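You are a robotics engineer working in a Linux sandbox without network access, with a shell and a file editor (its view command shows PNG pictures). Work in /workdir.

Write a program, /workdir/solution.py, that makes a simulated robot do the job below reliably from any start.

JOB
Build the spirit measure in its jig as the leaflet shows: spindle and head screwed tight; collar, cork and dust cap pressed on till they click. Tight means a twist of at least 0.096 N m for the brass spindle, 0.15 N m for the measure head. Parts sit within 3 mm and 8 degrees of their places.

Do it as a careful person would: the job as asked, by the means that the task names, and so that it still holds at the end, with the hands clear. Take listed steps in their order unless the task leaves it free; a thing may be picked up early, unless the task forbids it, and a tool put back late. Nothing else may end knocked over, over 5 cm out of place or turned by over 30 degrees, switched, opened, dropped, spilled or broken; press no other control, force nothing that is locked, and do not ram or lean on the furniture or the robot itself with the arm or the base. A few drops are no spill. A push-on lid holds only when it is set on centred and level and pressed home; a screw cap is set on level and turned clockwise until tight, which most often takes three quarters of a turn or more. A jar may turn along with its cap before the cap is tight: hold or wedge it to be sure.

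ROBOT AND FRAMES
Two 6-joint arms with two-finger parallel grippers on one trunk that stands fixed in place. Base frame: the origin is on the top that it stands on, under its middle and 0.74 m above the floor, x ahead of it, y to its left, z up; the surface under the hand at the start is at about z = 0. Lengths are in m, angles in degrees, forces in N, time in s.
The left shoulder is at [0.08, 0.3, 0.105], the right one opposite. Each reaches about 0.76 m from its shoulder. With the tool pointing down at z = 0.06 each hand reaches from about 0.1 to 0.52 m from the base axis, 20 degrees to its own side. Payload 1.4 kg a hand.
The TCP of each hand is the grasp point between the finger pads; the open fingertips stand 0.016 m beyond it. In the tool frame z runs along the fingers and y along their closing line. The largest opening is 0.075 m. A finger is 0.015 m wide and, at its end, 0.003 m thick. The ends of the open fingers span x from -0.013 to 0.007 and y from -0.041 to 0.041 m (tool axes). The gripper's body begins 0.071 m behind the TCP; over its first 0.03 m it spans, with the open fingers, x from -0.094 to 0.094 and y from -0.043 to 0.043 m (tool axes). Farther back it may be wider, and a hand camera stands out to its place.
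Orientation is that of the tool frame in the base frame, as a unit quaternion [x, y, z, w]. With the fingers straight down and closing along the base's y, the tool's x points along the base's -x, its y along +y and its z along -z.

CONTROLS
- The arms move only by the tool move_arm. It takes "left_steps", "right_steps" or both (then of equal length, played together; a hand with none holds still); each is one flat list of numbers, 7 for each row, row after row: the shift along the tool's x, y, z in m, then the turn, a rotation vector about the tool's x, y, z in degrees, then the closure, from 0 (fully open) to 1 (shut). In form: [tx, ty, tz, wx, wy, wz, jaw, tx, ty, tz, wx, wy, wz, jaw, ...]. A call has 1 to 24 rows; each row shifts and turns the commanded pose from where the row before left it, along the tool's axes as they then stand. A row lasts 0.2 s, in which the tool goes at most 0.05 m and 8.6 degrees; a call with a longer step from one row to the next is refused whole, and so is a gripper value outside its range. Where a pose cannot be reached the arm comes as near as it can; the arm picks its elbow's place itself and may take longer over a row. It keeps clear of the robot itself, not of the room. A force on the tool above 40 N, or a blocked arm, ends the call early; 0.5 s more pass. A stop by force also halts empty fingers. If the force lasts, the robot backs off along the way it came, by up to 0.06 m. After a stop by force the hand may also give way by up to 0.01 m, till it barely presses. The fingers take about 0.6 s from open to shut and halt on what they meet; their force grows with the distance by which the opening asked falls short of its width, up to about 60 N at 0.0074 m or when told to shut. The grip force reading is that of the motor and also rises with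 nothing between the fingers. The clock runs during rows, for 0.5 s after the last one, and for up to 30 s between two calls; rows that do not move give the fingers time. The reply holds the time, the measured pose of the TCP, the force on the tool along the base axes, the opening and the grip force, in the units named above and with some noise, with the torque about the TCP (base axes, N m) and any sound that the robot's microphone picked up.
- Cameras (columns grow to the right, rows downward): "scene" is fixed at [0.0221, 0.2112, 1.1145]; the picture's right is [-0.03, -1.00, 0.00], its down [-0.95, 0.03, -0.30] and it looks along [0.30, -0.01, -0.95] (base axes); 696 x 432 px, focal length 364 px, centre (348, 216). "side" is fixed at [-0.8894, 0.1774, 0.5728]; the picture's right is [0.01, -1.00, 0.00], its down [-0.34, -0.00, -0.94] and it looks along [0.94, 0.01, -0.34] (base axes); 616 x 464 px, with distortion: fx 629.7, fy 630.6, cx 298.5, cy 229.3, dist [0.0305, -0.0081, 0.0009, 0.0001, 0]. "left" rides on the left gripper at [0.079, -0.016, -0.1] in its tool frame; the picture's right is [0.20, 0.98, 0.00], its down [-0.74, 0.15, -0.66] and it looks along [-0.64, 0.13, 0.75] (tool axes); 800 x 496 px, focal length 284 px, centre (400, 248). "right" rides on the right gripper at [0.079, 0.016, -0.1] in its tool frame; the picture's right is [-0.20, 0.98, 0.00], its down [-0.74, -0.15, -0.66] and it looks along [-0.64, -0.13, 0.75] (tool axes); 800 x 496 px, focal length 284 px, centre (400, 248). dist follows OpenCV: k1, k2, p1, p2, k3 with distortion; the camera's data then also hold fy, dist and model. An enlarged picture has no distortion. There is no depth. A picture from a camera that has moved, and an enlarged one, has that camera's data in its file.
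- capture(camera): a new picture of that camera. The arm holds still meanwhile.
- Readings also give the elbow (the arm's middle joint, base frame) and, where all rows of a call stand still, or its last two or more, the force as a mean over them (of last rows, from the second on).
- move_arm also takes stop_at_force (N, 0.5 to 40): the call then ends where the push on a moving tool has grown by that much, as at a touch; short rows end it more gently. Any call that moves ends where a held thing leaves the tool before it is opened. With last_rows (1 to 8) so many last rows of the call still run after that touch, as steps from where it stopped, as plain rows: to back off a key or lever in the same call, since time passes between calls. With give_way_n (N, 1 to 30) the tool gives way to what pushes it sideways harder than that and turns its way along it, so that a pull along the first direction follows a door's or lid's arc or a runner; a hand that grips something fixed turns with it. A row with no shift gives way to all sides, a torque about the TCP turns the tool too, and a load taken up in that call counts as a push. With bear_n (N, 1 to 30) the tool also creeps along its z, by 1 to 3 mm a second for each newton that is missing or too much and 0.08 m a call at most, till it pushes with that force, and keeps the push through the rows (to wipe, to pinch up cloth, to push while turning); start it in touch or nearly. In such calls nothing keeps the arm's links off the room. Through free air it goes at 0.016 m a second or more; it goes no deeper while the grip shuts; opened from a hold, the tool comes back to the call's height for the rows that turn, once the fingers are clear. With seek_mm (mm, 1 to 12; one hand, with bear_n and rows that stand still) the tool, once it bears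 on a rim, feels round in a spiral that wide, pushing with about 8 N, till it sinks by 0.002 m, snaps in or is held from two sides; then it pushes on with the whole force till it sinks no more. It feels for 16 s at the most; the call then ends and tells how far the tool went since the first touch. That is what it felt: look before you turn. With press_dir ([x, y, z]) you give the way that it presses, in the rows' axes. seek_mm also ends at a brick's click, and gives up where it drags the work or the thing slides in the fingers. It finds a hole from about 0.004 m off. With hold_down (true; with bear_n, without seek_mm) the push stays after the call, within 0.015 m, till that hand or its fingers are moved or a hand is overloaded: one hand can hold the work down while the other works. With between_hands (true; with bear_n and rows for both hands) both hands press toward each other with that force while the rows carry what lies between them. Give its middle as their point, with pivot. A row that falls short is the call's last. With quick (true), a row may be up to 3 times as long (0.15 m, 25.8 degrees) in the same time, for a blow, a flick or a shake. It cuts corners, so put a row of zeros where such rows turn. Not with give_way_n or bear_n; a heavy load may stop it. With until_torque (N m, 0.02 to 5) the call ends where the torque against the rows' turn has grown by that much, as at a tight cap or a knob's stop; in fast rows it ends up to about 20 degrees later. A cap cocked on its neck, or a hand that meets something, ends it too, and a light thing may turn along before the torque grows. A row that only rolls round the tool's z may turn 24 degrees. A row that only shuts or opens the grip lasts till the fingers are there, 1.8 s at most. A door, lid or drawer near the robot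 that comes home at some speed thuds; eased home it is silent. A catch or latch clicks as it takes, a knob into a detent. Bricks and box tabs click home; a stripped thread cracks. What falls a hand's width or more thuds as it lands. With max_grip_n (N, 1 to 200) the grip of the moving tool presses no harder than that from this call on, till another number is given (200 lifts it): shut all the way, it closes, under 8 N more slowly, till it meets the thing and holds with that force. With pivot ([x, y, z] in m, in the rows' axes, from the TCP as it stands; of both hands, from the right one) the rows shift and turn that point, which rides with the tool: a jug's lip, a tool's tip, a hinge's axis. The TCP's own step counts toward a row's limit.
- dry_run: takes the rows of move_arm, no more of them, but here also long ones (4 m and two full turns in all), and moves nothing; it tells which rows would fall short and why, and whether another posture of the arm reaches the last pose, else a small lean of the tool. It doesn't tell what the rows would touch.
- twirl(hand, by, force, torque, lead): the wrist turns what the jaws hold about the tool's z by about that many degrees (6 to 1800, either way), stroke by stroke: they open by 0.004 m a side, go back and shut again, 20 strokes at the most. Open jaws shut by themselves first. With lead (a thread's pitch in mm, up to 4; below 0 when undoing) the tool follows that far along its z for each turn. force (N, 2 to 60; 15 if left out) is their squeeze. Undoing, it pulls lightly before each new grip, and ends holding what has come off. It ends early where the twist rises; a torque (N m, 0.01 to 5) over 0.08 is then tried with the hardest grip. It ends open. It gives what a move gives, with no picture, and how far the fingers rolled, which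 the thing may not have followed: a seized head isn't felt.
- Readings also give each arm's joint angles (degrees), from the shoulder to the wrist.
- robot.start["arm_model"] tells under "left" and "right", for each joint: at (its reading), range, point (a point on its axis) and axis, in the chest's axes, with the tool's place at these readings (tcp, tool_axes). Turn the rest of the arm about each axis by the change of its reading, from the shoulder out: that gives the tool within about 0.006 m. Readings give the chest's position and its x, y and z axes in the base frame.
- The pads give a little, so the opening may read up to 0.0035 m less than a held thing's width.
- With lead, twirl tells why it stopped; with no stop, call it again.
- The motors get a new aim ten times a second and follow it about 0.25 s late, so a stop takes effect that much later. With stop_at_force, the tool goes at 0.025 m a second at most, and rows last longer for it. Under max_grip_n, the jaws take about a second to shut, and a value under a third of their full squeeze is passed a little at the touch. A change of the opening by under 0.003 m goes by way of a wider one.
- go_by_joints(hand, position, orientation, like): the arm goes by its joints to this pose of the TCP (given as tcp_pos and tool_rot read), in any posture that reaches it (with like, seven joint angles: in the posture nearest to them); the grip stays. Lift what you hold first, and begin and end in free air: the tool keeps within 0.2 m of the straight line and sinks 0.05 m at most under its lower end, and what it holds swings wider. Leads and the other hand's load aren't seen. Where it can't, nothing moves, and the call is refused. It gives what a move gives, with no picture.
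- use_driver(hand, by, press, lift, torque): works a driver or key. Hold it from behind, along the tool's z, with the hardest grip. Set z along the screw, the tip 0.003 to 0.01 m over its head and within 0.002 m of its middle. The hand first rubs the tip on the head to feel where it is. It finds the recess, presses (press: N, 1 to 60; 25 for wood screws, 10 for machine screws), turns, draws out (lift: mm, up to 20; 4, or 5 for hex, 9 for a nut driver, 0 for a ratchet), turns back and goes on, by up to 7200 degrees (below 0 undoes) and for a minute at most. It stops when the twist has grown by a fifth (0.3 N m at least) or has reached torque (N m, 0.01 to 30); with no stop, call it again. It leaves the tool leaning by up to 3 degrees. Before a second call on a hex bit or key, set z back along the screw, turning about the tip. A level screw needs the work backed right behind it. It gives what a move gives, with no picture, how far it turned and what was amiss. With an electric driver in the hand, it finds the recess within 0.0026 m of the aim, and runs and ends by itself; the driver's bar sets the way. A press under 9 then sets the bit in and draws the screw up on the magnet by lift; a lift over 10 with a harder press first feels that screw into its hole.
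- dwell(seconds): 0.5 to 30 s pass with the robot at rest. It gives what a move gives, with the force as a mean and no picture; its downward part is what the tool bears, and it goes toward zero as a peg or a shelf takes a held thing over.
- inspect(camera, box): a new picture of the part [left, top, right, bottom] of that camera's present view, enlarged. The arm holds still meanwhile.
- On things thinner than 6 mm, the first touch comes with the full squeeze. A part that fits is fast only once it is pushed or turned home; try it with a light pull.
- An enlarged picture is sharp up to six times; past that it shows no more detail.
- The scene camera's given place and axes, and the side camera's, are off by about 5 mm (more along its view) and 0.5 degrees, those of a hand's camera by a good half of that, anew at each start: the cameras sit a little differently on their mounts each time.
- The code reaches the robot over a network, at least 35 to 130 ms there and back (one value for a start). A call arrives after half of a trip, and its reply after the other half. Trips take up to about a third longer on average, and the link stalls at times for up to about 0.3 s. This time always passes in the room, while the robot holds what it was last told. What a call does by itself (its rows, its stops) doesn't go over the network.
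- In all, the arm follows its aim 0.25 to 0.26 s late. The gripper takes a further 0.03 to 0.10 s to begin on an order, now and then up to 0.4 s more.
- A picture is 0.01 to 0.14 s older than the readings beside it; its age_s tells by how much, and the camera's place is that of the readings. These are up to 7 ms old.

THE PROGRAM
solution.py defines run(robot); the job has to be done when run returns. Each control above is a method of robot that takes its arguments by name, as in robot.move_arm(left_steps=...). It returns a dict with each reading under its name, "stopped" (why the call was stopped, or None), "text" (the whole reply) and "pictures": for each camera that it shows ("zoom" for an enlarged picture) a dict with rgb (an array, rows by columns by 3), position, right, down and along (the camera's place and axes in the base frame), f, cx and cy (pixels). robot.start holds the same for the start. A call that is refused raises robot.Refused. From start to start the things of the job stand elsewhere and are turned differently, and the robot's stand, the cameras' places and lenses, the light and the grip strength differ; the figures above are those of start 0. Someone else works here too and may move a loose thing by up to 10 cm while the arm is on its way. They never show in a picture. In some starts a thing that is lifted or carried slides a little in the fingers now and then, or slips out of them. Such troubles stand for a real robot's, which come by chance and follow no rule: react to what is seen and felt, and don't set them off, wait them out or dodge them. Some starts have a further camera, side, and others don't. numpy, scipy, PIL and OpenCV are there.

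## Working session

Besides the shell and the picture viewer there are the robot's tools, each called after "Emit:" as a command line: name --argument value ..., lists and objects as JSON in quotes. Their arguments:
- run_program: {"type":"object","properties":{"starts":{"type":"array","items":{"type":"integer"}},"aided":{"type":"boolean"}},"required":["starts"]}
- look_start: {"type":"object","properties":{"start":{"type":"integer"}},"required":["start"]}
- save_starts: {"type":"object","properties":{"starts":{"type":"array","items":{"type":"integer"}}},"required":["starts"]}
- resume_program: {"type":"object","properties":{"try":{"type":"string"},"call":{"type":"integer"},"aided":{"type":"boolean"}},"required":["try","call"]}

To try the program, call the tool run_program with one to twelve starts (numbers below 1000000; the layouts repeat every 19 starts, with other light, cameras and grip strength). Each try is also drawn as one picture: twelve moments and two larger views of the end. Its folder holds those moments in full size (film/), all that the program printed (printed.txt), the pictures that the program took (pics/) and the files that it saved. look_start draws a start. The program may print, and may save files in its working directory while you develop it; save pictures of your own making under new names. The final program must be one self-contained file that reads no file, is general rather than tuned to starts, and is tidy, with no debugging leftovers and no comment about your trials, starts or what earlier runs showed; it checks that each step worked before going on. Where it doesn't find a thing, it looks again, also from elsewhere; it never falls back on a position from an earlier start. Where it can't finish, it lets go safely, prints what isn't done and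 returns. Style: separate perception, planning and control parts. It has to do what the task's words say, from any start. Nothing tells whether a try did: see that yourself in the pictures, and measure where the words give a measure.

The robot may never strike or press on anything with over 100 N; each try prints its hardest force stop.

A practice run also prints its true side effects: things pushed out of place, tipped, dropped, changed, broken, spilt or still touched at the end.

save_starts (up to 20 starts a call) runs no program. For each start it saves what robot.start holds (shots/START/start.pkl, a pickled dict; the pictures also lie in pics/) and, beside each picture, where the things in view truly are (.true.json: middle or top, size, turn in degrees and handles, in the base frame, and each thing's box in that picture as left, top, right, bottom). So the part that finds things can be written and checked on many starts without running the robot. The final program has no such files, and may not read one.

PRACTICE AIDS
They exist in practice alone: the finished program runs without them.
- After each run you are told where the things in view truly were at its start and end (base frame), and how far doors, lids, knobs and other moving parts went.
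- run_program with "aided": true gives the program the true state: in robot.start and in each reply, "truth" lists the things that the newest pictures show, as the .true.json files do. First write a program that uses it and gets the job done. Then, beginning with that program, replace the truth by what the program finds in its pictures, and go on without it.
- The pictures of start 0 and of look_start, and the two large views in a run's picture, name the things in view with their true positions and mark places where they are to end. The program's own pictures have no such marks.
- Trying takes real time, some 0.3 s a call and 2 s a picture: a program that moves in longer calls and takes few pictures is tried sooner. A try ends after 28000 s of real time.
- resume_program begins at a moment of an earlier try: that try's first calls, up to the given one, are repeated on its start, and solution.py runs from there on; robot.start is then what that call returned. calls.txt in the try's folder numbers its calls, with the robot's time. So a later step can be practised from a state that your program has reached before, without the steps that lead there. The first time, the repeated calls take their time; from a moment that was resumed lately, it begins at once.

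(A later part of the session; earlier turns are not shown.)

```bash
cd /workdir && cat sol/j_arm.py
```

```text
# ======================================================================================
# Control
# ======================================================================================

class Friction:
    """By how much an arm's joints trail their command. It grows with the load and is learned on the way."""
    WIDTH = np.array([.56, .56, .56, 1.27, 1.24, 1.02]) * DEG
    WIDTH_PER_TORQUE = np.array([0, .132, .132, .33, .33, 0]) * DEG
    SAG_PER_TORQUE = np.array([0, -.03, -.025, -.05, 0, 0]) * DEG
    PULSE_START = np.array([.08, 0, -.16, -.24, -.06, -.17]) * DEG
    PULSE_GAIN = np.array([.53, .9, .76, .6, .64, .57])

    def __init__(self, hand):
        self.hand, self.sag, self.width, self.local = hand, np.zeros(6), self.WIDTH.copy(), np.zeros((2, 6))

    def lead(self, joints, way):
        """The command's lead over joints that turn the given way, from -1 through 0 to 1."""
        torques = Chain(self.hand, joints).gravity_torques()
        return self.sag + self.SAG_PER_TORQUE * torques + way * (self.width + self.WIDTH_PER_TORQUE * abs(torques))

    def pulse(self, joints, change, way):
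        """The lead which, kept up for two rows, turns resting joints by a small change."""
        excess = np.minimum(abs(change) / self.PULSE_GAIN, abs(change) + 0.5 * DEG)
        return self.lead(joints, way) + way * (self.PULSE_START + self.local[(way > 0) * 1, range(6)] + excess)

    def learn_move(self, way, short):
        short = np.clip(short, -DEG, DEG) * abs(way)
        self.sag, self.width = self.sag + 0.08 * short, self.width + 0.12 * short * way
        self.local *= 0.7

    def learn_pulse(self, way, short):
        short = np.clip(short * way, -0.4 * DEG, 0.4 * DEG) / self.PULSE_GAIN
        self.local[(way > 0) * 1, range(6)] += 0.45 * short
        self.local[(way <= 0) * 1, range(6)] += 0.15 * short


class Arm:
    """One arm, moved in true poses. It leads its sticky joints by as much as they trail."""

    def __init__(self, robot, hand, room):
        self.robot, self.hand, self.room, self.calibration = robot, hand, room, room.calibration
        self.joints, self.sense = read_joints(hand, robot.start), np.zeros(6)
        self.opening = robot.start[hand + '_gripper_width']
        self.load, self.sounds = None, []
        self.friction = Friction(hand)
        self.command, self.closure = self.joints.copy(), 0.0
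        self._commanded_pose, self._reading = read_pose(hand, robot.start), robot.start
        self._lens = robot.start['pictures'][hand]
        self.mount = self._given_mount = inverse(Chain(hand, self.joints).tool) @ camera_pose(self._lens)
        room.arms[hand] = self.bulk()

    # ---- state

    @property
    def chain(self):
        return self.calibration.chain(self.hand, self.joints, self.sense)

    @property
    def pose(self):
        return self.chain.tool

    @property
    def fingers(self):
        return Fingers(self.opening), self.pose

    def spheres(self):
        """The hand and its load in the tool frame."""
        spheres = hand_spheres(self.hand, max(self.opening, FULL_OPENING * (1 - self.closure)))
        return spheres if self.load is None else np.vstack([spheres, load_spheres(*self.load)])

    def bulk(self):
        """The whole arm, coarsely, in the base frame."""
        tool = moved_spheres(self.pose, hand_spheres(self.hand, self.opening))
        return np.vstack([tool[tool[:, 3] > 7 * MM], link_spheres(self.chain)])

    def _note_joints(self, joints):
        self.sense, self.joints = sense_after(self.sense, joints - self.joints), joints

    def _take(self, reading):
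        self._reading, self.opening = reading, reading[self.hand + '_gripper_width']
        self._note_joints(read_joints(self.hand, reading))
        self._listen(reading)

    def _listen(self, reply):
        for line in re.findall(r'heard: (.*)', reply['text']):
            self.sounds += re.findall(r'[a-z]+', line)

    # ---- pictures

    def look(self, points=None, margin=10 * MM):
        """A picture of the hand's camera, enlarged round the points if there are any."""
        if points is None:
            reply = self.robot.capture(camera=self.hand)
        else:
            wide = View(self._lens, self.pose @ self.mount)
            reply = self.robot.inspect(camera=self.hand, box=zoom_box(wide, points, margin))
        self._listen(reply)
        picture = reply['pictures'][self.hand if points is None else 'zoom']
        tool = camera_pose(picture) @ inverse(self._given_mount)
        self._note_joints(joints_near(self.hand, self.joints, tool, 0.3 * DEG))
        return View(picture, self.pose @ self.mount)

    # ---- rows

    def play(self, commands, opening=None, **options):
        """Plays a row for each set of commanded motor angles, and then one that sets the opening."""
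        commands = np.clip(commands, LOWEST - 3.5 * DEG, HIGHEST + 3.5 * DEG)
        rows, pose = [], self._commanded_pose
        for joints in commands:
            move = untwist(inverse(pose) @ Chain(self.hand, joints).tool)
            count = int(max(np.linalg.norm(move[:3]) / 0.048, np.linalg.norm(move[3:]) / (8.4 * DEG))) + 1
            for following in [pose @ twist(move * k / count) for k in range(1, count + 1)]:
                step = np.round(untwist(inverse(pose) @ following), 9)
                rows.append([*step[:3], *np.degrees(step[3:]), self.closure])
                pose = following
        if opening is not None:
            self.set_opening(opening)
            rows.append([0] * 6 + [self.closure])
        self.command, self._commanded_pose = commands[-1], pose
        for first in range(0, len(rows), 24):
            steps = [float(value) for row in rows[first:first + 24] for value in row]
            reading = self.robot.move_arm(**{self.hand + '_steps': steps}, **options)
            self._take(reading)
            DATA.append(('call', CLOCK[0], self.hand, self.command, self.joints, reading[self.hand + '_wrist_force'], reading[self.hand + '_wrist_torque'], self.opening))
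            stopped = reading['stopped'] or 'out of reach' in reading['text']
            if stopped:
                self._commanded_pose = read_pose(self.hand, reading)
                self.relax()
                break
        if self.load is not None and ('left the tool' in str(reading['stopped']) or self.opening < 2.5 * MM):
            self.load = None
            raise Dropped(f'the {self.hand} hand lost its part')
        if stopped:
            raise Stopped(f'the {self.hand} hand was stopped')

    def relax(self):
        """Commands the pose where the arm stands. Rows add up with small errors, which this also clears."""
        command = np.clip(self.relaxed(), LOWEST - 3.5 * DEG, HIGHEST + 3.5 * DEG)
        pose = Chain(self.hand, command).tool
        try:
            self._take(self.robot.go_by_joints(
                hand=self.hand, position=pose[:3, 3].tolist(), like=self._reading[self.hand + '_joint angles'],
                orientation=Rotation.from_matrix(pose[:3, :3]).as_quat().tolist()))
            self.command, self._commanded_pose = command, pose
        except self.robot.Refused as e:
            note('REFUSED', e)

    def relaxed(self):
        """The command under which the arm stays where it is and pushes on nothing."""
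        return self.joints + self.friction.lead(self.joints, 0)

    def set_opening(self, opening):
        """Sets the opening that the next rows ask for."""
        self.closure = float(np.clip(1 - opening / FULL_OPENING, 0, 1))

    def open_to(self, opening):
        self.load = None
        self.play([self.relaxed()], opening)

    def shut(self, force):
        self.set_opening(0)
        self.play([self.command] * 2, max_grip_n=force)

    # ---- moves

    def joints_along(self, poses):
        """The motor angles from here through the poses, and the way that each joint last turns."""
        path, sense = [self.joints], self.sense
        for pose in poses:
            joints = self.calibration.motor_joints(self.hand, pose, 9 * DEG)
            if joints is None:
                raise Failure(f'the {self.hand} hand cannot reach that far')
            play = self.calibration.play(self.hand)
            sense = sense_after(sense, joints - play * sense - path[-1])
            joints = joints - play * sense
            rows = int(abs(joints - path[-1])[1:3].max() / (6 * DEG)) + 1
            path += list(np.linspace(path[-1], joints, rows + 1)[1:])
        path = np.array(path)
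        return np.vstack([path[:-1], path[-1] + 0.3 * (path[-2] - path[-1]), path[-1]]), sense

    def commands_along(self, path):
        way = np.clip(np.diff(path, axis=0) / (0.04 * DEG), -1, 1)
        return [joints + self.friction.lead(joints, w) for joints, w in zip(path[1:], way)], way[-1]

    def bearing(self, joints, point, force):
        """The extra lead with which the joints push at a point of the tool with a force."""
        chain = Chain(self.hand, joints)
        return chain.jacobian(apply(chain.tool, point))[:3].T @ force / STIFFNESS

    def follow(self, poses, free=True):
        """Goes through the poses, one row each, and comes to rest at the last."""
        path, sense = self.joints_along(poses)
        commands, way = self.commands_along(path)
        self.play([*commands, commands[-1], path[-1] + self.friction.lead(path[-1], 0)])
        self.sense, short = sense, path[-1] - self.joints
        if free and abs(short).max() < 2 * DEG:
            steady = (abs(path[-1] - path[max(0, len(path) - 6)]) > 1.5 * DEG) & (abs(way) == 1)
            self.friction.learn_move(way * steady, short)
            DATA.append(('move', self.hand, way * steady, short, path[-1] - path[-3]))
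        elif free:
            note('SHORT', short / DEG)

    def travel(self, goal):
        """Goes to the goal by a free way."""
        self.follow(Route(self.room, self.hand, self.pose, goal, self.spheres()).poses())
        self.relax()

    def slide(self, goal, step=12 * MM, free=True):
        """Goes to the goal in a straight line."""
        self.follow(straight_path(self.pose, goal, step), free)

    def glide(self, start, goal):
        """Takes the fingertips along a straight line, tilting the hand where the wrist needs that."""
        self.follow([tilted_into_reach(self.room, self.hand, pose) for pose in straight_path(start, goal, 12 * MM)])

    def withdraw(self, shift):
        self.glide(self.pose, shifted(self.pose, shift))

    def nudge(self, change):
        """Turns joints by small angles with a short pulse, which friction does not swallow."""
        start, way = self.joints, np.sign(change) * (abs(change) > 0.06 * DEG)
        pulse = start + self.friction.pulse(start, change, way)
        self.play([pulse, pulse, self.relaxed() + change * abs(way)])
        self.friction.learn_pulse(way, start + change - self.joints)
        DATA.append(('nudge', self.hand, change, self.joints - start))

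    def dip(self, point, depth):
        """Lowers or lifts a point of the tool by the shoulder alone, so that the other joints stay stuck."""
        chain, way = self.chain, np.eye(6)[1] * np.sign(depth)
        change = way * abs(depth / chain.jacobian(apply(chain.tool, point))[2, 1])
        start = self.joints + self.friction.lead(self.joints, way)
        commands = [start + change * share for share in (.35, .7, 1, 1)]
        self.play([*commands, commands[-1] - way * 0.5 * DEG])

    def before_dip(self, pose, point, depth):
        """The pose from which a dip of that depth leads to the given one."""
        chain = self.chain
        angle, pivot = depth / chain.jacobian(apply(pose, point))[2, 1], frame(None, chain.points[1])
        return pivot @ twist(np.r_[0, 0, 0, chain.axes[1] * angle]) @ inverse(pivot) @ pose

    def wiggle(self):
        """Eases the wrist's friction to each side in turn, so that a bevel can guide what is lowered onto it."""
        ease = 0.9 * (self.friction.lead(self.joints, 1) - self.friction.lead(self.joints, 0))
        middle = self.command + np.eye(6)[1] * 0.5 * DEG
        ways = [(0, 0, 0, pitch, yaw, 0) for pitch, yaw in ((1, 1), (1, -1), (-1, -1), (-1, 1))]
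        self.play([*(middle + ease * np.repeat(ways, 2, 0)), self.command])

    def lean_on(self, point, force, rows=3):
        """Pushes at a point of the tool with a force, by commanding each joint to bear its share."""
        start, goal = self.command, self.relaxed() + self.bearing(self.joints, point, force)
        self.play([start + (goal - start) * (k + 1) / rows for k in range(rows)])

    def turn(self, poses, point, force):
        """Turns about the vertical from the first pose through the others while pushing.

        Gives the torque about the turn's axis that the joints then bear beyond their friction.
        """
        path = np.delete(self.joints_along(poses)[0], [0, -2], 0)
        commands, _ = self.commands_along(path)
        commands = [command + self.bearing(joints, point, force) for command, joints in zip(commands, path[1:])]
        self.play([*commands, commands[-1]])
        rates = (path[-1] - path[-2]) / abs(wrap(yaw_of(poses[-1]) - yaw_of(poses[-2])))
        return STIFFNESS * (path[-1] - self.joints) @ rates

    def correction(self, goal, point, slack=1.0 * DEG):
        """The joint changes that take a point of the tool to where it is in the goal pose.

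        Few joints are used where the orientation allows it, since each one that moves adds scatter.
        """
        chain = self.chain
        here = apply(chain.tool, point)
        miss = np.r_[apply(goal, point) - here, untwist(goal @ inverse(chain.tool))[3:]]
        jacobian = chain.jacobian(here)
        for used in ([3, 4], [1, 3, 4], [1, 3, 4, 5], [0, 1, 3, 4, 5], [1, 2, 3, 4, 5]):
            weights = np.repeat([1 / (0.1 * MM), 1 / slack], 3)
            change = np.zeros(6)
            change[used] = np.linalg.lstsq(jacobian[:, used] * weights[:, None], miss * weights, rcond=None)[0]
            left = miss - jacobian @ change
            if np.linalg.norm(left[:3]) < 0.5 * MM and np.linalg.norm(left[3:]) < slack:
                break
        else:
            change = np.linalg.solve(jacobian.T @ jacobian + 1e-7 * np.eye(6), jacobian.T @ miss)
        way = np.sign(change) * (abs(change) > 0.08 * DEG)
        return change - self.calibration.play(self.hand) * (way - self.sense) * abs(way) * 0.5


def sense_after(sense, turn):
    """Where joints stand in their play, from -1 to 1, after the motors have turned."""
    return np.clip(sense + turn / (0.2 * DEG) * (abs(turn) > 0.05 * DEG), -1, 1)


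def zoom_box(view, points, margin):
    """The part of a view, in its own proportions, that holds the points and a margin round them."""
    points = np.reshape(points, (-1, 3))
    pixels = np.clip(view.pixels(points), 0, view.size)
    room = margin * view.focal / max(view.depths(points).min(), 0.05)
    share = np.clip(((np.ptp(pixels, axis=0) + 2 * room) / view.size).max(), 1 / 5.9, 0.95)
    half = view.size * share / 2
    middle = np.clip((pixels.min(0) + pixels.max(0)) / 2, half, view.size - half)
    return [int(round(v)) for v in (*(middle - half), *(middle + half))]
```

```bash
cd /workdir && cat sol/d_edges.py sol/e_find.py
```

```text
# ======================================================================================
# Perception
# ======================================================================================

def camera_pose(picture):
    u, _, v = np.linalg.svd(np.stack([picture['right'], picture['down'], picture['along']], 1))
    return frame(u @ v, picture['position'])


class View:
    """A picture together with the best known pose of its camera."""

    def __init__(self, picture, pose=None):
        self.rgb = np.asarray(picture['rgb'])
        self.focal = picture['f']
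        self.centre = np.array([picture['cx'], picture['cy']], float)
        self.size = np.array(self.rgb.shape[1::-1])
        self.pose = camera_pose(picture) if pose is None else pose
        self._tensors, self._gate = {}, 1.0

    def showing(self, image):
        """The same view with another picture in it."""
        return View(dict(rgb=image, f=self.focal, cx=self.centre[0], cy=self.centre[1]), self.pose)

    def around(self, point, radius):
        """The part of the view that shows a ball round the point."""
        middle, half = self.pixels(point), radius * self.focal / max(self.depths(point), radius)
        low = np.clip(middle - half, 0, self.size - 16).astype(int)
        high = np.maximum(middle + half, low + 16).astype(int)
        cx, cy = self.centre - low
        return View(dict(rgb=self.rgb[low[1]:high[1], low[0]:high[0]], f=self.focal, cx=cx, cy=cy), self.pose)

    def soft(self, blur):
        """The picture's three colour planes, blurred."""
        return [cv2.GaussianBlur(plane.astype(np.float32), (0, 0), blur) for plane in np.moveaxis(self.rgb, 2, 0)]

    def gated(self, mask):
        """The same view with only those edges that lie in the mask."""
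        view = self.showing(self.rgb)
        view._gate = mask.astype(np.float32)[..., None]
        return view

    @property
    def eye(self):
        return self.pose[:3, 3]

    def depths(self, points):
        return (points - self.eye) @ self.pose[:3, 2]

    def pixels(self, points):
        local = (points - self.eye) @ self.pose[:3, :3]
        return local[..., :2] / np.maximum(local[..., 2:], 1e-6) * self.focal + self.centre

    def rays(self, pixels):
        flat = (pixels - self.centre) / self.focal
        return np.concatenate([flat, np.ones_like(flat[..., :1])], -1) @ self.pose[:3, :3].T

    def on_level(self, pixels, height):
        """Where the rays through the pixels meet the level plane at that height."""
        rays = self.rays(pixels)
        return self.eye + rays * (height - self.eye[2]) / np.minimum(rays[..., 2:], -1e-3)

    def shows(self, pixels, margin=2):
        return ((pixels > margin) & (pixels < self.size - margin)).all(-1)

    def edge_strength(self, pixels, normals, blur):
        """The colour step across lines with the given normals; pixels is (line, sample, 2)."""
        blur = round(max(blur, 0.8), 1)
        if blur not in self._tensors:
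            slopes = (gradients(plane, 0.3 * blur) for plane in self.soft(blur))
            self._tensors[blur] = sum(np.dstack([x * x - y * y, 2 * x * y]) for x, y in slopes) * self._gate
        tensor = sample(self._tensors[blur], pixels)
        nx, ny = normals[:, :1], normals[:, 1:]
        return np.sqrt(np.maximum(tensor[..., 0] * (nx * nx - ny * ny) + tensor[..., 1] * 2 * nx * ny, 0))


def gradients(plane, scale):
    return [cv2.Sobel(plane, cv2.CV_32F, *direction, scale=scale) for direction in ((1, 0), (0, 1))]


def sample(image, pixels):
    """The image's values at an array of (row, column, 2) pixel positions; zero outside it."""
    at = np.clip(pixels - 0.5, -9, 9999).astype(np.float32)
    return cv2.remap(image, at[..., 0], at[..., 1], cv2.INTER_LINEAR)


def unhidden(points, eye, bodies):
    """Which points can be seen from the eye past the bodies, given as (shape, pose) pairs."""
    steps = np.cumsum(np.linspace(0.3 * MM, 1.6 * MM, 120))
    marched = points[:, None] + unit(eye - points)[:, None] * steps[:, None]
    seen = np.ones(len(points), bool)
    for shape, pose in bodies:
        seen[seen] = ~shape.contains(apply(inverse(pose), marched[seen])).any(1)
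    return seen


class Outline:
    """The visible contours of a body in a view, and how they move with the body's pose."""

    def __init__(self, view, shape, pose, others):
        points, tangents, outward = shape.outline(apply(inverse(pose), view.eye))
        world = apply(pose, points)
        keep = view.shows(view.pixels(world)) & (view.depths(world) > 0.02)
        keep[keep] = unhidden(world[keep], view.eye, [(shape, pose), *others])
        self.view, self.share = view, keep.mean()
        self.points, self.tangents, self.outward = points[keep], tangents[keep], outward[keep]

    def at(self, pose):
        """Pixels, outward normals and the pixels' change along these with a twist of the body."""
        view = self.view
        world = apply(pose, self.points)
        pixels = view.pixels(world)
        along = unit(view.pixels(apply(pose, self.points + 0.1 * MM * self.tangents)) - pixels)
        normals = along[:, ::-1] * [-1, 1]
        outward = view.pixels(apply(pose, self.points + 0.1 * MM * self.outward)) - pixels
        normals *= np.where((outward * normals).sum(1) < 0, -1, 1)[:, None]
        slope = np.c_[normals * view.focal, -(normals * (pixels - view.centre)).sum(1)]
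        slope = slope / view.depths(world)[:, None] @ view.pose[:3, :3].T @ pose[:3, :3]
        return pixels, normals, np.hstack([slope, np.cross(self.points, slope)])


class Fit:
    """A body's pose, its covariance as a twist, and the share of the outline that lies on edges."""

    def __init__(self, pose, covariance, support, points):
        self.pose, self.covariance, self.support, self.points = pose, covariance, support, points

    @property
    def position(self):
        return self.pose[:3, 3]


def clarity(strength):
    """Edge strength brought to 0..1, so that strong edges do not outvote faint ones."""
    return strength ** 2 / (strength ** 2 + 14.0 ** 2)


def best_shift(view, pixels, normals, reach, step):
    """The shift in the picture, within reach, that lays the outline on the most edges."""
    line = np.arange(-int(reach / step), int(reach / step) + 1) * step
    shifts = np.stack(np.meshgrid(line, line), -1).reshape(-1, 2)
    strength = view.edge_strength(pixels[:, None] + shifts, normals, 0.7 * step)
    score = np.sqrt(clarity(strength) * np.minimum(strength / 60, 1)).mean(0)
    return shifts[np.argmax(score * (1 - 0.15 * (shifts ** 2).sum(1) / reach ** 2))]


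def nearest_edges(view, pixels, normals, reach):
    """For each outline point the offset along its normal to the likeliest edge, and its weight."""
    offsets = np.arange(-np.ceil(reach) - 1, np.ceil(reach) + 1.1, 0.5)
    strength = view.edge_strength(pixels[:, None] + normals[:, None] * offsets[:, None], normals,
                                  1.0 if reach < 6 else 1.5)
    before, at, after = strength[:, :-4], strength[:, 2:-2], strength[:, 4:]
    peak = (at >= strength[:, 1:-3]) & (at > strength[:, 3:-1]) & (at > 4)
    k = np.argmax(peak * np.sqrt(at) * np.exp(-(offsets[2:-2] / reach) ** 2), 1)
    i = np.arange(len(k))
    before, at, after = before[i, k], at[i, k], after[i, k]
    finer = np.clip(0.5 * (before - after) / np.minimum(before - 2 * at + after, -1e-6), -0.5, 0.5)
    return offsets[2:-2][k] + finer, peak[i, k] * clarity(at)


def covariance_of(spread):
    """A spread is a covariance or a list of standard deviations."""
    return spread if np.ndim(spread) == 2 else np.diag(np.square(spread))


def fit_outline(view, shape, guess, spread, others=(), search=0.0, reach=1.6 * MM, start=None):
    """Moves a body from its guessed pose till its outline lies on the picture's edges.

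    spread holds the guess's six standard deviations along and about the body's axes, or their
    covariance. search is how far across the line of sight the whole body is sought from the pose
    where the fit starts, and reach how far each point then looks for its edge.
    """
    spread = covariance_of(spread)
    prior = np.linalg.inv(block_diag(spread, shape.roughness ** 2))
    pose, swelling = guess if start is None else start, 0.0
    scale = view.focal / max(view.depths(pose[:3, 3]), 0.02)
    information, support, outline = prior, 0.0, None
    reaches = ([search] if search else []) + list(np.geomspace(reach, 0.3 * MM, 5 + int(reach / MM / 2)))
    for stage, reach in enumerate(reaches):
        if stage < 2 or reach > 0.8 * MM:
            outline = Outline(view, shape, pose, others)
        if len(outline.points) < 12:
            return Fit(guess, spread, 0.0, 0)
        pixels, normals, slopes = outline.at(pose)
        pixels, slopes = pixels + normals * swelling * scale, np.c_[slopes, np.full(len(pixels), scale)]
        if search and stage == 0:
            shift = best_shift(view, pixels, normals, reach * scale, max(1.0, reach * scale / 22, 0.4 * MM * scale))
            offsets, weights, reach = normals @ shift, np.ones(len(pixels)), 6 * MM * scale
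        else:
            reach = max(reach * scale, 2.0)
            offsets, weights = nearest_edges(view, pixels, normals, reach)
        off_guess, step = np.r_[untwist(inverse(guess) @ pose), swelling], np.zeros(7)
        noise = max(0.3, reach / 5, shape.roughness * scale) ** 2 * max(1.0, len(pixels) / 25)
        if search and stage == 0:
            noise = 1.0
        for tolerance in (reach, reach / 2, reach / 3):
            robust = weights / (1 + ((offsets - slopes @ step) / tolerance) ** 2) ** 2 / noise
            information = slopes.T @ (slopes * robust[:, None]) + prior
            step = np.linalg.solve(information, slopes.T @ (robust * offsets) - prior @ off_guess)
        pose, swelling = pose @ twist(step[:6]), swelling + step[6]
        near = max(1.0, max(0.25 * MM, 1.3 * shape.roughness) * scale)
        support = np.mean(weights * (abs(offsets - slopes @ step) < near))
    return Fit(pose, np.linalg.inv(information)[:6, :6], support, len(outline.points))

# Colours as log(red / green), log(blue / green) and log brightness, all less the table's: for each
# material one or more rows of three means and three standard deviations.
TABLE_COLOUR = np.array([0.075, -0.15, 5.05])
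COLOURS = {
    'table': [(0, 0, 0, .02, .025, .2), (0, 0, -.5, .03, .04, .3)],
    'paper': [(-.02, .09, .2, .02, .025, .18)],
    'blue': [(-.45, .56, -.9, .2, .14, .45)],
    'wood': [(.21, -.19, -.47, .045, .065, .25)],
    'black': [(0, .06, -1.5, .035, .08, .45), (0, .06, -1.1, .03, .07, .45), (-.02, .09, -.45, .025, .05, .35)],
    'steel': [(-.02, .08, -.4, .025, .05, .35)],
    'chrome': [(-.03, .13, -.2, .03, .04, .4), (-.01, .04, -.45, .02, .03, .25)],
    'glass': [(-.125, .09, -.45, .045, .035, .22)],
    'brass': [(.19, -.7, -.68, .06, .26, .33)],
    'yellow': [(.12, -.82, -.53, .04, .3, .37)],
    'copper': [(.47, -.44, -.76, .12, .17, .38)],
    'cork': [(.14, -.14, -.6, .055, .085, .42)],
    'red': [(.97, 0, -.76, .17, .08, .27)],
    'green': [(-.78, -.42, -.68, .15, .07, .25)],
}


def colour_features(view):
    red, green, blue = (np.log(plane + 6, out=plane) for plane in view.soft(0.7))
    return red - green, blue - green, (red + green + blue) / 3


class Sight:
    """A view with, for each pixel that is not blind, how much it looks like each material."""

    def __init__(self, view, blind):
        self.view, self.seen, self._maps = view, blind == 0, {}
        steps = np.sqrt(sum(slope ** 2 for plane in view.soft(1.0) for slope in gradients(plane, 0.3)))
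        self._keep('edge', cv2.dilate(clarity(steps), np.ones((7, 7))))
        self._features = colour_features(view)
        for feature, table in zip(self._features, self._table_colour()):
            feature -= table
        self._table = self._density('table')
        self._keep('table', self._table / (self._table + 6))

    def _keep(self, material, likeness):
        self._maps[material] = cv2.convertScaleAbs(likeness, alpha=255)

    def _table_colour(self):
        samples = np.stack([feature[::4, ::4][self.seen[::4, ::4]] for feature in self._features], 1)
        colour = TABLE_COLOUR
        for width in (.06, .05, .04, .03, .02, .02):
            weights = np.exp(-0.5 * (((samples - colour) / [width, width, .3]) ** 2).sum(1))
            colour = (weights @ samples + colour) / (weights.sum() + 1)
        return colour

    def _density(self, material):
        total = 0
        for row in np.array(COLOURS[material], np.float32):
            distance = sum(((feature - row[k]) / row[3 + k]) ** 2 for k, feature in enumerate(self._features))
            total += (1 + distance / 12) ** -7.5 / (15.7 * row[3:].prod() * len(COLOURS[material]))
        return total

    def shows(self, point):
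        column, row = pixel = self.view.pixels(point)
        return self.view.depths(point) > 0.03 and self.view.shows(pixel) and self.seen[int(row), int(column)]

    def likeness(self, material):
        if material not in self._maps:
            density = self._density(material)
            self._keep(material, density / (density + 0.5 * self._table + 0.1 + 0.003 * density.max()))
        return self._maps[material] / np.float32(255)


def level_grid(half_x, half_y, height, step):
    x, y = np.meshgrid(np.linspace(-half_x, half_x, int(2 * half_x / step) + 1),
                       np.linspace(-half_y, half_y, int(2 * half_y / step) + 1))
    return np.stack([x.ravel(), y.ravel(), np.full(x.size, height)], 1)


def level_border(half_x, half_y, height, step):
    grid = level_grid(half_x, half_y, height, step)
    return grid[(abs(grid[:, 0]) > half_x - 1e-6) | (abs(grid[:, 1]) > half_y - 1e-6)]


def leaflet_face(across, up):
    """Points of the leaflet's leaning board; across in metres, up as a share of its height."""
    across, up = (a.ravel() for a in np.meshgrid(across, up))
    return np.stack([across, -0.09 + 0.16 * up, 0.26 * up], 1)


# A pattern lists (points, material, weight, level): a point adds weight * (likeness - level).
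JIG_PATTERN = [(level_grid(.061, .036, .004, .017), 'blue', 1.0, .5),
               (level_border(.072, .047, .004, .014), 'blue', -0.7, .0),
               (level_border(.08, .055, 0, .02), 'table', 0.7, .6)]
LEAFLET_PATTERN = [(leaflet_face(np.linspace(-.2, .2, 11), np.linspace(.33, .95, 6)), 'paper', 1.0, .3),
                   (leaflet_face(np.linspace(-.2, .06, 8), [.04, .18]), 'paper', 1.0, .3),
                   (leaflet_face([.09, .103, .167, .18], [.06, .13, .2]), 'blue', 2.0, .2),
                   (leaflet_face([-.225, .225], np.linspace(.05, .95, 8)), 'paper', -0.5, .0),
                   (level_grid(.2, 0, 0, .04) + [0, -.107, 0], 'table', 1.5, .6)]
REST_PATTERN = [(np.vstack([level_grid(.072, 0, .01, .006) + [0, side * .011, 0] for side in (-1, 1)]
                           + [level_grid(0, .027, .004, .006) + [side * .068, 0, 0] for side in (-1, 1)]), 'wood', 1.0, .2),
                (level_border(.085, .04, 0, .012), 'wood', -1.0, .0),
                (level_border(.085, .04, 0, .012), 'table', 0.5, .6)]


def pattern_scores(sight, pattern, places):
    """How well the pattern matches at each (x, y, yaw), as a share of a perfect match."""
    cos, sin = np.cos(places[:, 2:]), np.sin(places[:, 2:])
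    scores, perfect = np.zeros(len(places)), 0.0
    for points, material, weight, level in pattern:
        x, y, z = points.T
        perfect += len(points) * max(weight, 0) * (1 - level)
        gain = (sight.likeness(material) - level) * sight.seen * weight
        for k in range(0, len(places), 2000):
            part = slice(k, k + 2000)
            world = np.stack(np.broadcast_arrays(places[part, :1] + cos[part] * x - sin[part] * y,
                                                 places[part, 1:2] + sin[part] * x + cos[part] * y, z), -1)
            scores[part] += sample(gain, sight.view.pixels(world)).sum(1)
    return scores / perfect


def find_pattern(sight, pattern, spots, yaws, step):
    """The best level pose of a pattern near any of the spots, and its score."""
    if not len(spots):
        return None, 0.0
    places = np.c_[np.repeat(spots[:, :2], len(yaws), 0), np.tile(yaws, len(spots))]
    best = places[np.argmax(pattern_scores(sight, pattern, places))]
    around = np.stack(np.meshgrid(*[np.arange(-2, 3)] * 3), -1).reshape(-1, 3) * [step, step, yaws[1] - yaws[0]]
    for size in (0.5, 0.25, 0.25, 0.12, 0.06):
        places = best + around * size
        scores = pattern_scores(sight, pattern, places)
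        best = places[np.argmax(scores)]
    return upright([best[0], best[1], 0], best[2]), scores.max()


def disc(step, around, reach):
    """A grid over a disc of the table."""
    grid = level_grid(reach, reach, 0, step)
    return grid[np.linalg.norm(grid, axis=1) <= reach] + [around[0], around[1], 0]


def spots_showing(sight, material, spots, height, radius):
    """Those spots that have the material within the radius."""
    view, like = sight.view, sight.likeness(material) * sight.seen
    distance = cv2.distanceTransform((like < 0.6).astype(np.uint8), cv2.DIST_L2, 3)
    points = spots + UP * height
    pixels = view.pixels(points)
    keep = view.shows(pixels) & (view.depths(points) > 0.03)
    column, row = pixels[keep].astype(int).T
    keep[keep] = distance[row, column] <= radius * view.focal / view.depths(points[keep])
    return spots[keep]


def find_jig(sight):
    spots = spots_showing(sight, 'blue', level_grid(0.46, 0.78, 0, 8 * MM) + [0.4, 0, 0], 10 * MM, 8 * MM)
    pose, score = find_pattern(sight, JIG_PATTERN, spots, np.arange(0, 180, 10) * DEG, 8 * MM)
    return pose if score > 0.45 else None


def find_leaflet(sight, jig):
    """The leaflet, which stands off one of the jig's long sides and faces it."""
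    found = []
    for away in (jig[:3, 1], -jig[:3, 1]):
        spots = disc(15 * MM, jig[:3, 3] + 0.3 * away, 0.18)
        yaws = np.arctan2(-away[0], away[1]) + np.arange(-25, 26, 5) * DEG
        found.append(find_pattern(sight, LEAFLET_PATTERN, spots, yaws, 15 * MM))
    pose, score = max(found, key=lambda option: option[1])
    return pose if score > 0.3 else None


def find_rest(sight, spots):
    spots = spots_showing(sight, 'wood', spots, 10 * MM, 14 * MM)
    pose, score = find_pattern(sight, REST_PATTERN, spots, np.arange(0, 180, 6) * DEG, 6 * MM)
    return pose if score > 0.25 else None
```

```bash
cd /workdir && cat sol/f_jig.py sol/f_parts.py sol/g_calib.py
```

```text
def fit_jig(view, guess, others, doubt):
    """The jig's pose in a hand camera's view, from a guess that may be off by doubt."""
    red, _, blue = view.soft(1.0)
    blueness = np.clip(((blue - red) / (blue + red + 8) + 0.05) / 0.3, 0, 1)
    plate = np.vstack([level_border(*Jig.HALF, z, 0.04) for z in (0, Jig.THICKNESS)])
    coarse, scale = 4, view.focal / view.depths(guess[:3, 3])
    pad = int(doubt * scale / coarse) + 1
    small = cv2.resize(blueness, None, fx=1 / coarse, fy=1 / coarse, interpolation=cv2.INTER_AREA)
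    stencil = np.zeros_like(small)
    cv2.fillConvexPoly(stencil, cv2.convexHull((view.pixels(apply(guess, plate)) / coarse).astype(np.int32)), 1)
    match = cv2.matchTemplate(np.pad(small - 0.4, pad), stencil, cv2.TM_CCORR)
    shift = (np.array(cv2.minMaxLoc(match)[3]) - pad) * coarse / scale
    spread = np.repeat([doubt / 2, doubt / 0.6], 3)
    fit = fit_outline(view.showing(np.dstack([blueness * 120] * 3)), Jig(near_edges=True), guess, spread, others,
                      reach=doubt / 4, start=shifted(guess, view.pose[:3, :2] @ shift))
    beside_blue = view.gated(cv2.dilate(blueness, np.ones((5, 5))) > 0.6)
    return fit_outline(beside_blue, Jig(), guess, spread, others, reach=2.0 * MM, start=fit.pose)



def fit_fingers(view, opening, tool, spread):
    """The tool's pose from the outline of its fingers. Both fit at once only from about the right distance."""
    edges, sight = FingerEdges(opening), unit(tool[:3, 3] - view.eye)
    fits = [fit_outline(view, edges, tool, spread, search=10 * MM, start=shifted(tool, sight * farther))
            for farther in np.array([0, -4, 4, -8, 8]) * MM]
    return fit_outline(view, edges, tool, spread, start=max(fits, key=lambda fit: fit.support).pose)


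def spread_in(axes, body, spread):
    """The covariance, as a twist of the body, of a spread along and about other axes."""
    turn = np.kron(np.eye(2), body[:3, :3].T @ axes[:3, :3])
    return turn @ covariance_of(spread) @ turn.T


def best_turn(view, shape, pose, others):
    """The pose, turned about its axis so that the cross bar's outline lies on the most edges."""
    outline = Outline(view, shape, pose, others)
    blur = 0.5 * MM * view.focal / view.depths(pose[:3, 3])

    def score(turned):
        pixels, normals, _ = outline.at(turned)
        return clarity(view.edge_strength(pixels[:, None], normals, blur)).sum()
    return max((pose @ frame(rot_z(turn * DEG)) for turn in np.arange(-36, 37, 1.5)), key=score)


def best_fit(view, shape, guess, spread, others, search):
    """The best of a fit that starts at the guess, one that seeks the body around it and one that turns its cross bar."""
    best = fit_outline(view, shape, guess, spread, others)
    if best.support < 0.7:
        sought = fit_outline(view, shape, guess, spread, others, search=search)
        best = sought if sought.support > best.support + 0.05 else best
    if shape.bar is not None and 0 < best.support < 0.7:
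        start = best_turn(view, shape, best.pose, others)
        turned = guess @ frame(rot_z(yaw_of(inverse(guess) @ start)))
        other = fit_outline(view, shape, turned, spread_in(guess, turned, spread), others, start=start)
        best = other if other.support > best.support else best
    return best


def fit_part(view, name, guess, spread, others, search):
    """A part's best fit. The rims of wide parts also fit, less well, at wrong distances, so several are tried."""
    shape = SHAPES[name]
    best = first = best_fit(view, shape, guess, spread, others, search)
    if shape.extent > 15 * MM and 0.15 < first.support < 0.7:
        sight = unit(first.position - view.eye)
        along = np.r_[sight @ guess[:3, :3], 0, 0, 0] * 2.5 * MM
        for farther in np.array([-3, 3, -6, 6]) * MM:
            other = fit_outline(view, shape, guess, spread + np.outer(along, along), others,
                                start=shifted(first.pose, sight * farther))
            if other.support > max(best.support, first.support + 0.08):
                best = other
    return best


def loose_spread(name, guess, doubt):
    """How far off a loose part may be."""
    lean = (0.6 if stands(guess) else 4) * DEG
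    turn = (0.1 if SHAPES[name].bar is None else 6) * DEG
    return spread_in(np.eye(4), guess, [doubt, doubt, 2.5 * MM, 0, 0, 0]) + np.diag([0, 0, 0, lean, lean, turn]) ** 2


def held_spread(name, tool, guess, doubt):
    """How far off a part may be between the fingers, which centre it and leave it free in their plane."""
    spread = spread_in(tool, guess, [doubt, 0.3 * MM, doubt, 0.5 * DEG, doubt / 0.04, 0.7 * DEG])
    if SHAPES[name].bar is not None:
        spread[5, 5] += (3 * DEG) ** 2
    return spread


def fit_held(view, name, tool, held, others, doubt):
    """The pose of a part between the fingers, where it was or farther down if it has slid."""
    guess = tool @ held
    spread = held_spread(name, tool, guess, doubt)
    best = first = fit_part(view, name, guess, spread, others, 4 * doubt)
    sunk = guess[2, 3] - first.position[2] > 1.2 * MM
    if first.support < 0.65 or sunk:
        spread = spread + spread_in(np.eye(4), guess, [0, 0, 6 * MM, 0, 0, 0])
        to_beat = first.support + (-0.02 if sunk else 0.1)
        for slide in np.array([3, 6, 10, 15]) * MM:
            other = fit_outline(view, SHAPES[name], guess, spread, others, 3 * MM, start=shifted(guess, -UP * slide))
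            if other.support > to_beat:
                best, to_beat = other, other.support
    return best


def centred(held, name):
    """A held part's pose once the fingers have drawn its axis into their middle plane."""
    axis = unit(held[:3, 2] * [1, 0, 1])
    turn = twist(np.r_[np.zeros(3), np.cross(held[:3, 2], axis)])
    return frame(turn[:3, :3] @ held[:3, :3], held[:3, 3] * [1, 0, 1])


AROUND = np.array([rot_z(a)[:, 0] for a in np.arange(24) * np.pi / 12])


def part_pattern(name, pose):
    """The pattern of a part that rests in that pose over the origin, with bare table round it."""
    points, materials = SHAPES[name].skin()
    points = apply(pose, points)
    border = points[np.argmax(points @ AROUND.T, 0)] * [1, 1, 0] + AROUND * 7 * MM
    return ([(points[materials == material], material, 1.0, .1) for material in set(materials)]
            + [(points[::2], 'edge', 1.5, .5), (border, materials[0], -1.0, .0), (border, 'table', 1.0, .5)])


def likely_poses(sight, name, resting, spots, count):
    """The poses on the spots in which a part that rests so matches the view's colours best, with their scores."""
    shape, pattern = SHAPES[name], part_pattern(name, resting)
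    for material in (shape.materials[0], 'edge'):
        spots = spots_showing(sight, material, spots, 8 * MM, shape.radius)
    on_table = [(AROUND[::2] * (shape.extent + 20 * MM), 'table', 1.0, .3)]
    spots = spots[pattern_scores(sight, on_table, spots * [1, 1, 0]) > 0]
    turns = 2 * np.pi if abs(resting[2, 2]) < 0.99 else np.pi if shape.bar is not None else DEG
    yaws = np.arange(0, turns, 10 * DEG)
    places = np.c_[np.repeat(spots[:, :2], len(yaws), 0), np.tile(yaws, len(spots))]
    scores, found = pattern_scores(sight, pattern, places), []
    while len(found) < count and len(places) and scores.max() > 0.1:
        best = np.argmax(scores)
        found.append((upright([*places[best, :2], 0], places[best, 2]) @ resting, scores[best]))
        scores[np.linalg.norm(places[:, :2] - places[best, :2], axis=1) < 8 * MM + shape.radius / 2] = 0
    return found


class Sighting:
    """A part at one place of a view, with a merit made of its colours and its outline."""

    def __init__(self, view, name, guess, score):
        shape = SHAPES[name]
        spread = spread_in(np.eye(4), guess, [5 * MM, 5 * MM, 1 * MM, 0.4 * DEG, 0.4 * DEG, 8 * DEG])
        near = view.around(apply(guess, UP * shape.height / 2), shape.extent + shape.height / 2 + 25 * MM)
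        fit = best_fit(near, shape, guess, spread, (), max(4 * MM, shape.radius / 3))
        self.name, self.pose, self.merit = name, fit.pose, score * fit.support
        pixels = view.pixels(apply(fit.pose, shape.skin()[0])).astype(np.float32)
        self._middle, self._hull = tuple(pixels.mean(0).tolist()), cv2.convexHull(pixels)

    def overlaps(self, other):
        return any(cv2.pointPolygonTest(a._hull, b._middle, True) > -2 for a, b in ((self, other), (other, self)))


def find_parts(sight, choices, mistaken=()):
    """Shares out the things in a view among the parts.

    choices lists (name, resting pose, spots), and mistaken (name, place) where a part has been sought in vain.
    """
    sightings = [Sighting(sight.view, name, pose, score) for name, resting, spots in choices
                 for pose, score in likely_poses(sight, name, resting, spots, 4)]
    sightings = [sighting for sighting in sightings if sighting.merit > 0.45 or not any(
        name == sighting.name and np.linalg.norm(SHAPES[name].middle(sighting.pose) - place) < 0.02
        for name, place in mistaken)]
    names, things, best = list(dict.fromkeys(choice[0] for choice in choices)), [], {}
    merits = np.zeros((len(names), len(sightings)))
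    for sighting in sorted(sightings, key=lambda sighting: -sighting.merit):
        column = next((k for k, thing in enumerate(things) if thing.overlaps(sighting)), len(things))
        things += [sighting] * (column == len(things))
        cell = names.index(sighting.name), column
        merits[cell] = best.setdefault(cell, sighting).merit
    cells = zip(*linear_sum_assignment(merits ** 2, maximize=True))
    return {best[cell].name: best[cell] for cell in cells if merits[cell] > 0.15}


def rotations_with(name, leans):
    """Rotations that are spread over all the ways in which a part can lie with these leans, in degrees."""
    for lean in np.array(leans) * DEG:
        count = max(round(18 * np.sin(lean)), 1 if SHAPES[name].bar is None else 5)
        yield from (leaning(lean, direction) for direction in np.arange(count) * 2 * np.pi / count)


class Attitude:
    """A fit of a part that may lie in any way. Its merit grows with the outline and the colours that it explains."""

    def __init__(self, sight, name, guess, others, search, resting):
        shape, view = SHAPES[name], sight.view
        middle = frame(None, UP * shape.height / 2)
        height, lean = (1.5 * MM, 0.7 * DEG) if resting else (5 * MM, 12 * DEG)
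        spread = spread_in(np.eye(4), guess, [search + 2 * MM, search + 2 * MM, height, lean, lean, 12 * DEG])
        spread[5, 5] += 0 if shape.bar is None else (8 * DEG) ** 2
        fit = fit_outline(view, Group([(shape, inverse(middle))], shape.roughness), guess @ middle, spread, others,
                          search, 2.5 * MM)
        self.pose, self.support, self.points, self.resting = fit.pose @ inverse(middle), fit.support, fit.points, resting
        points = apply(self.pose, shape.skin()[0])
        points = points[unhidden(points, view.eye, others)]
        likeness = sight.likeness(shape.materials[0])
        self.colour = sample(likeness, view.pixels(points)[None]).mean() if len(points) > 8 else 0.0
        self.merit = self.support ** 2 * np.sqrt(fit.points) * (0.2 + self.colour) * (1.5 if resting else 1)


def turned_over(name, pose):
    return pose @ frame(rot_x(np.pi), UP * SHAPES[name].height)


def find_attitude(sight, name, middles, others, search, level=None):
    """The pose of a part with its middle near one of the points, or None. It may well rest on the level."""
    shape, leans = SHAPES[name], range(0, 91 if name in REVERSIBLE else 181, 18)
    found = [Attitude(sight, name, shape.about(middle, rotation), others, search, False)
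             for middle in middles for rotation in rotations_with(name, leans)]
    if level is not None:
        found += [Attitude(sight, name, shifted(shape.laid(rotation, level), middles[0] * [1, 1, 0]), others, search, True)
                  for rotation in rotations_with(name, (0, *FALLEN[name]))]
    for count in (8, 3):
        found = sorted(found, key=lambda attitude: -attitude.merit)[:count]
        found += ([Attitude(sight, name, other.pose, others, 0, other.resting) for other in found]
                  + [Attitude(sight, name, turned_over(name, other.pose), others, 0, False) for other in found])
    best = max(found, key=lambda attitude: attitude.merit)
    note('attitude', name, best.support, best.points, best.colour, best.merit, 'rests' * best.resting, 'lean', lean_of(best.pose) / DEG, shape.middle(best.pose) * 1000, 'low', shape.lowest(best.pose) * 1000, view=sight.view, bodies=[(shape, best.pose)], others=others); LOG[-1]['middles'] = middles, search, level
    if best.support < 0.4 or best.colour < 0.15:
        return None
    return turned_over(name, best.pose) if name in REVERSIBLE and lean_of(best.pose) > np.pi / 2 else best.pose

class Calibration:
    """Where the hands truly are, learned from the pictures that their cameras take of the jig.

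    A true joint angle is the motor's plus an offset, a bend under the arm's weight and a play that
    depends on the way the joint last turned. A small twist of the tool and a shift of the whole arm
    take up the rest. The fingertips are taken to be read nearly right in the middle of the arm's range.
    """
    EXPECTED = np.r_[np.zeros(6), np.array([0, .04, .06, .3, .3, 0, -.1, 0, 0, -.08, -.1, -.1]) * DEG, np.zeros(9)]
    SPREAD = np.r_[np.array([1, .8, 1, 3, 3, 4, .01, .04, .06, .35, .3, .01, .12, .03, .03, .1, .12, .12]) * DEG,
                   np.full(3, 0.8 * MM), np.full(3, 0.25 * DEG), np.full(3, 3 * MM)]
    MIDDLE = Chain('left', joints_for('left', tool_pose([0.4, 0.3, 0.12], 0, 0))).jacobian()[:3]
    JOINT_NOISE = np.array([.08, .04, .04, .12, .12, .15]) * DEG

    def __init__(self):
        self.values = {hand: self.EXPECTED.copy() for hand in SIDES}
        self.jig = self._first_jig = None
        self._sightings = []

    def set_rough_jig(self, pose):
        self.jig = self._first_jig = pose

    def count(self, hand):
        return sum(sighting[0] == hand for sighting in self._sightings)

    def play(self, hand):
        return self.values[hand][12:18]

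    def shift(self, hand):
        return self.values[hand][24:] - self.MIDDLE @ self.values[hand][:6]

    def _correction(self, hand, joints, sense):
        values = self.values[hand]
        return values[:6] + values[6:12] * Chain(hand, joints).gravity_torques() + values[12:18] * sense

    def chain(self, hand, joints, sense):
        chain = Chain(hand, joints + self._correction(hand, joints, sense), self.shift(hand))
        chain.tool = chain.tool @ twist(self.values[hand][18:24])
        return chain

    def motor_joints(self, hand, pose, slack=0.0):
        """The motor angles for a true tool pose, or None if the arm cannot take it."""
        true = joints_for(hand, shifted(pose, -self.shift(hand)) @ inverse(twist(self.values[hand][18:24])))
        if true is None:
            return None
        joints = true - self._correction(hand, true - self.values[hand][:6], 0.0)
        return joints if np.all((joints > LOWEST - slack) & (joints < HIGHEST + slack)) else None

    def learn(self, hand, joints, sense, fit):
        """Takes in a fit of the jig that was made with the arm at these motor angles."""
        seen = inverse(self.chain(hand, joints, sense).tool) @ fit.pose
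        self._sightings.append((hand, joints, sense, seen, fit.covariance))
        DATA.append(('sighting', hand, joints, sense, seen, fit.covariance, self._first_jig))
        for tolerance in (np.inf, 100, 30, 30):
            self._improve(tolerance)

    def _improve(self, tolerance):
        """One step toward the likeliest values. Sightings that miss by more than the tolerance count less."""
        hands, size = list(SIDES), len(self.EXPECTED)
        jig_off = np.r_[(self.jig - self._first_jig)[:2, 3], wrap(yaw_of(self.jig) - yaw_of(self._first_jig))]
        weights = np.r_[self.SPREAD, self.SPREAD, 8 * MM, 8 * MM, 1.5 * DEG] ** -2
        information = np.diag(weights)
        pull = -weights * np.concatenate([self.values[hand] - self.EXPECTED for hand in hands] + [jig_off])
        turn = np.kron(np.eye(2), self.jig[:3, :3])
        for hand, joints, sense, seen, covariance in self._sightings:
            chain = self.chain(hand, joints, sense)
            placed = chain.tool @ seen
            miss = turn @ untwist(inverse(self.jig) @ placed)
            by_joint, axes = chain.jacobian(placed[:3, 3]), chain.tool[:3, :3]
            by_tool = np.block([[axes, np.cross(axes.T, placed[:3, 3] - chain.tool[:3, 3]).T], [0 * axes, axes]])
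            slopes, first = np.zeros((6, len(weights))), hands.index(hand) * size
            by_shift = np.eye(6, 3)
            slopes[:, first:first + size] = np.hstack([by_joint - by_shift @ self.MIDDLE, by_joint * chain.gravity_torques(),
                                                       by_joint * sense, by_tool, by_shift])
            slopes[[0, 1, 5], [-3, -2, -1]] = -1
            weight = np.linalg.inv(2 * turn @ covariance @ turn.T + by_joint * self.JOINT_NOISE ** 2 @ by_joint.T
                                   + np.diag(np.repeat([0.15 * MM, 0.05 * DEG], 3) ** 2))
            weight /= 1 + miss @ weight @ miss / tolerance
            information += slopes.T @ weight @ slopes
            pull -= slopes.T @ weight @ miss
        step = np.linalg.solve(information, pull)
        for k, hand in enumerate(hands):
            self.values[hand] = self.values[hand] + step[k * size:(k + 1) * size]
        self.jig = upright(self.jig[:3, 3] + [step[-3], step[-2], 0], yaw_of(self.jig) + step[-1])
```

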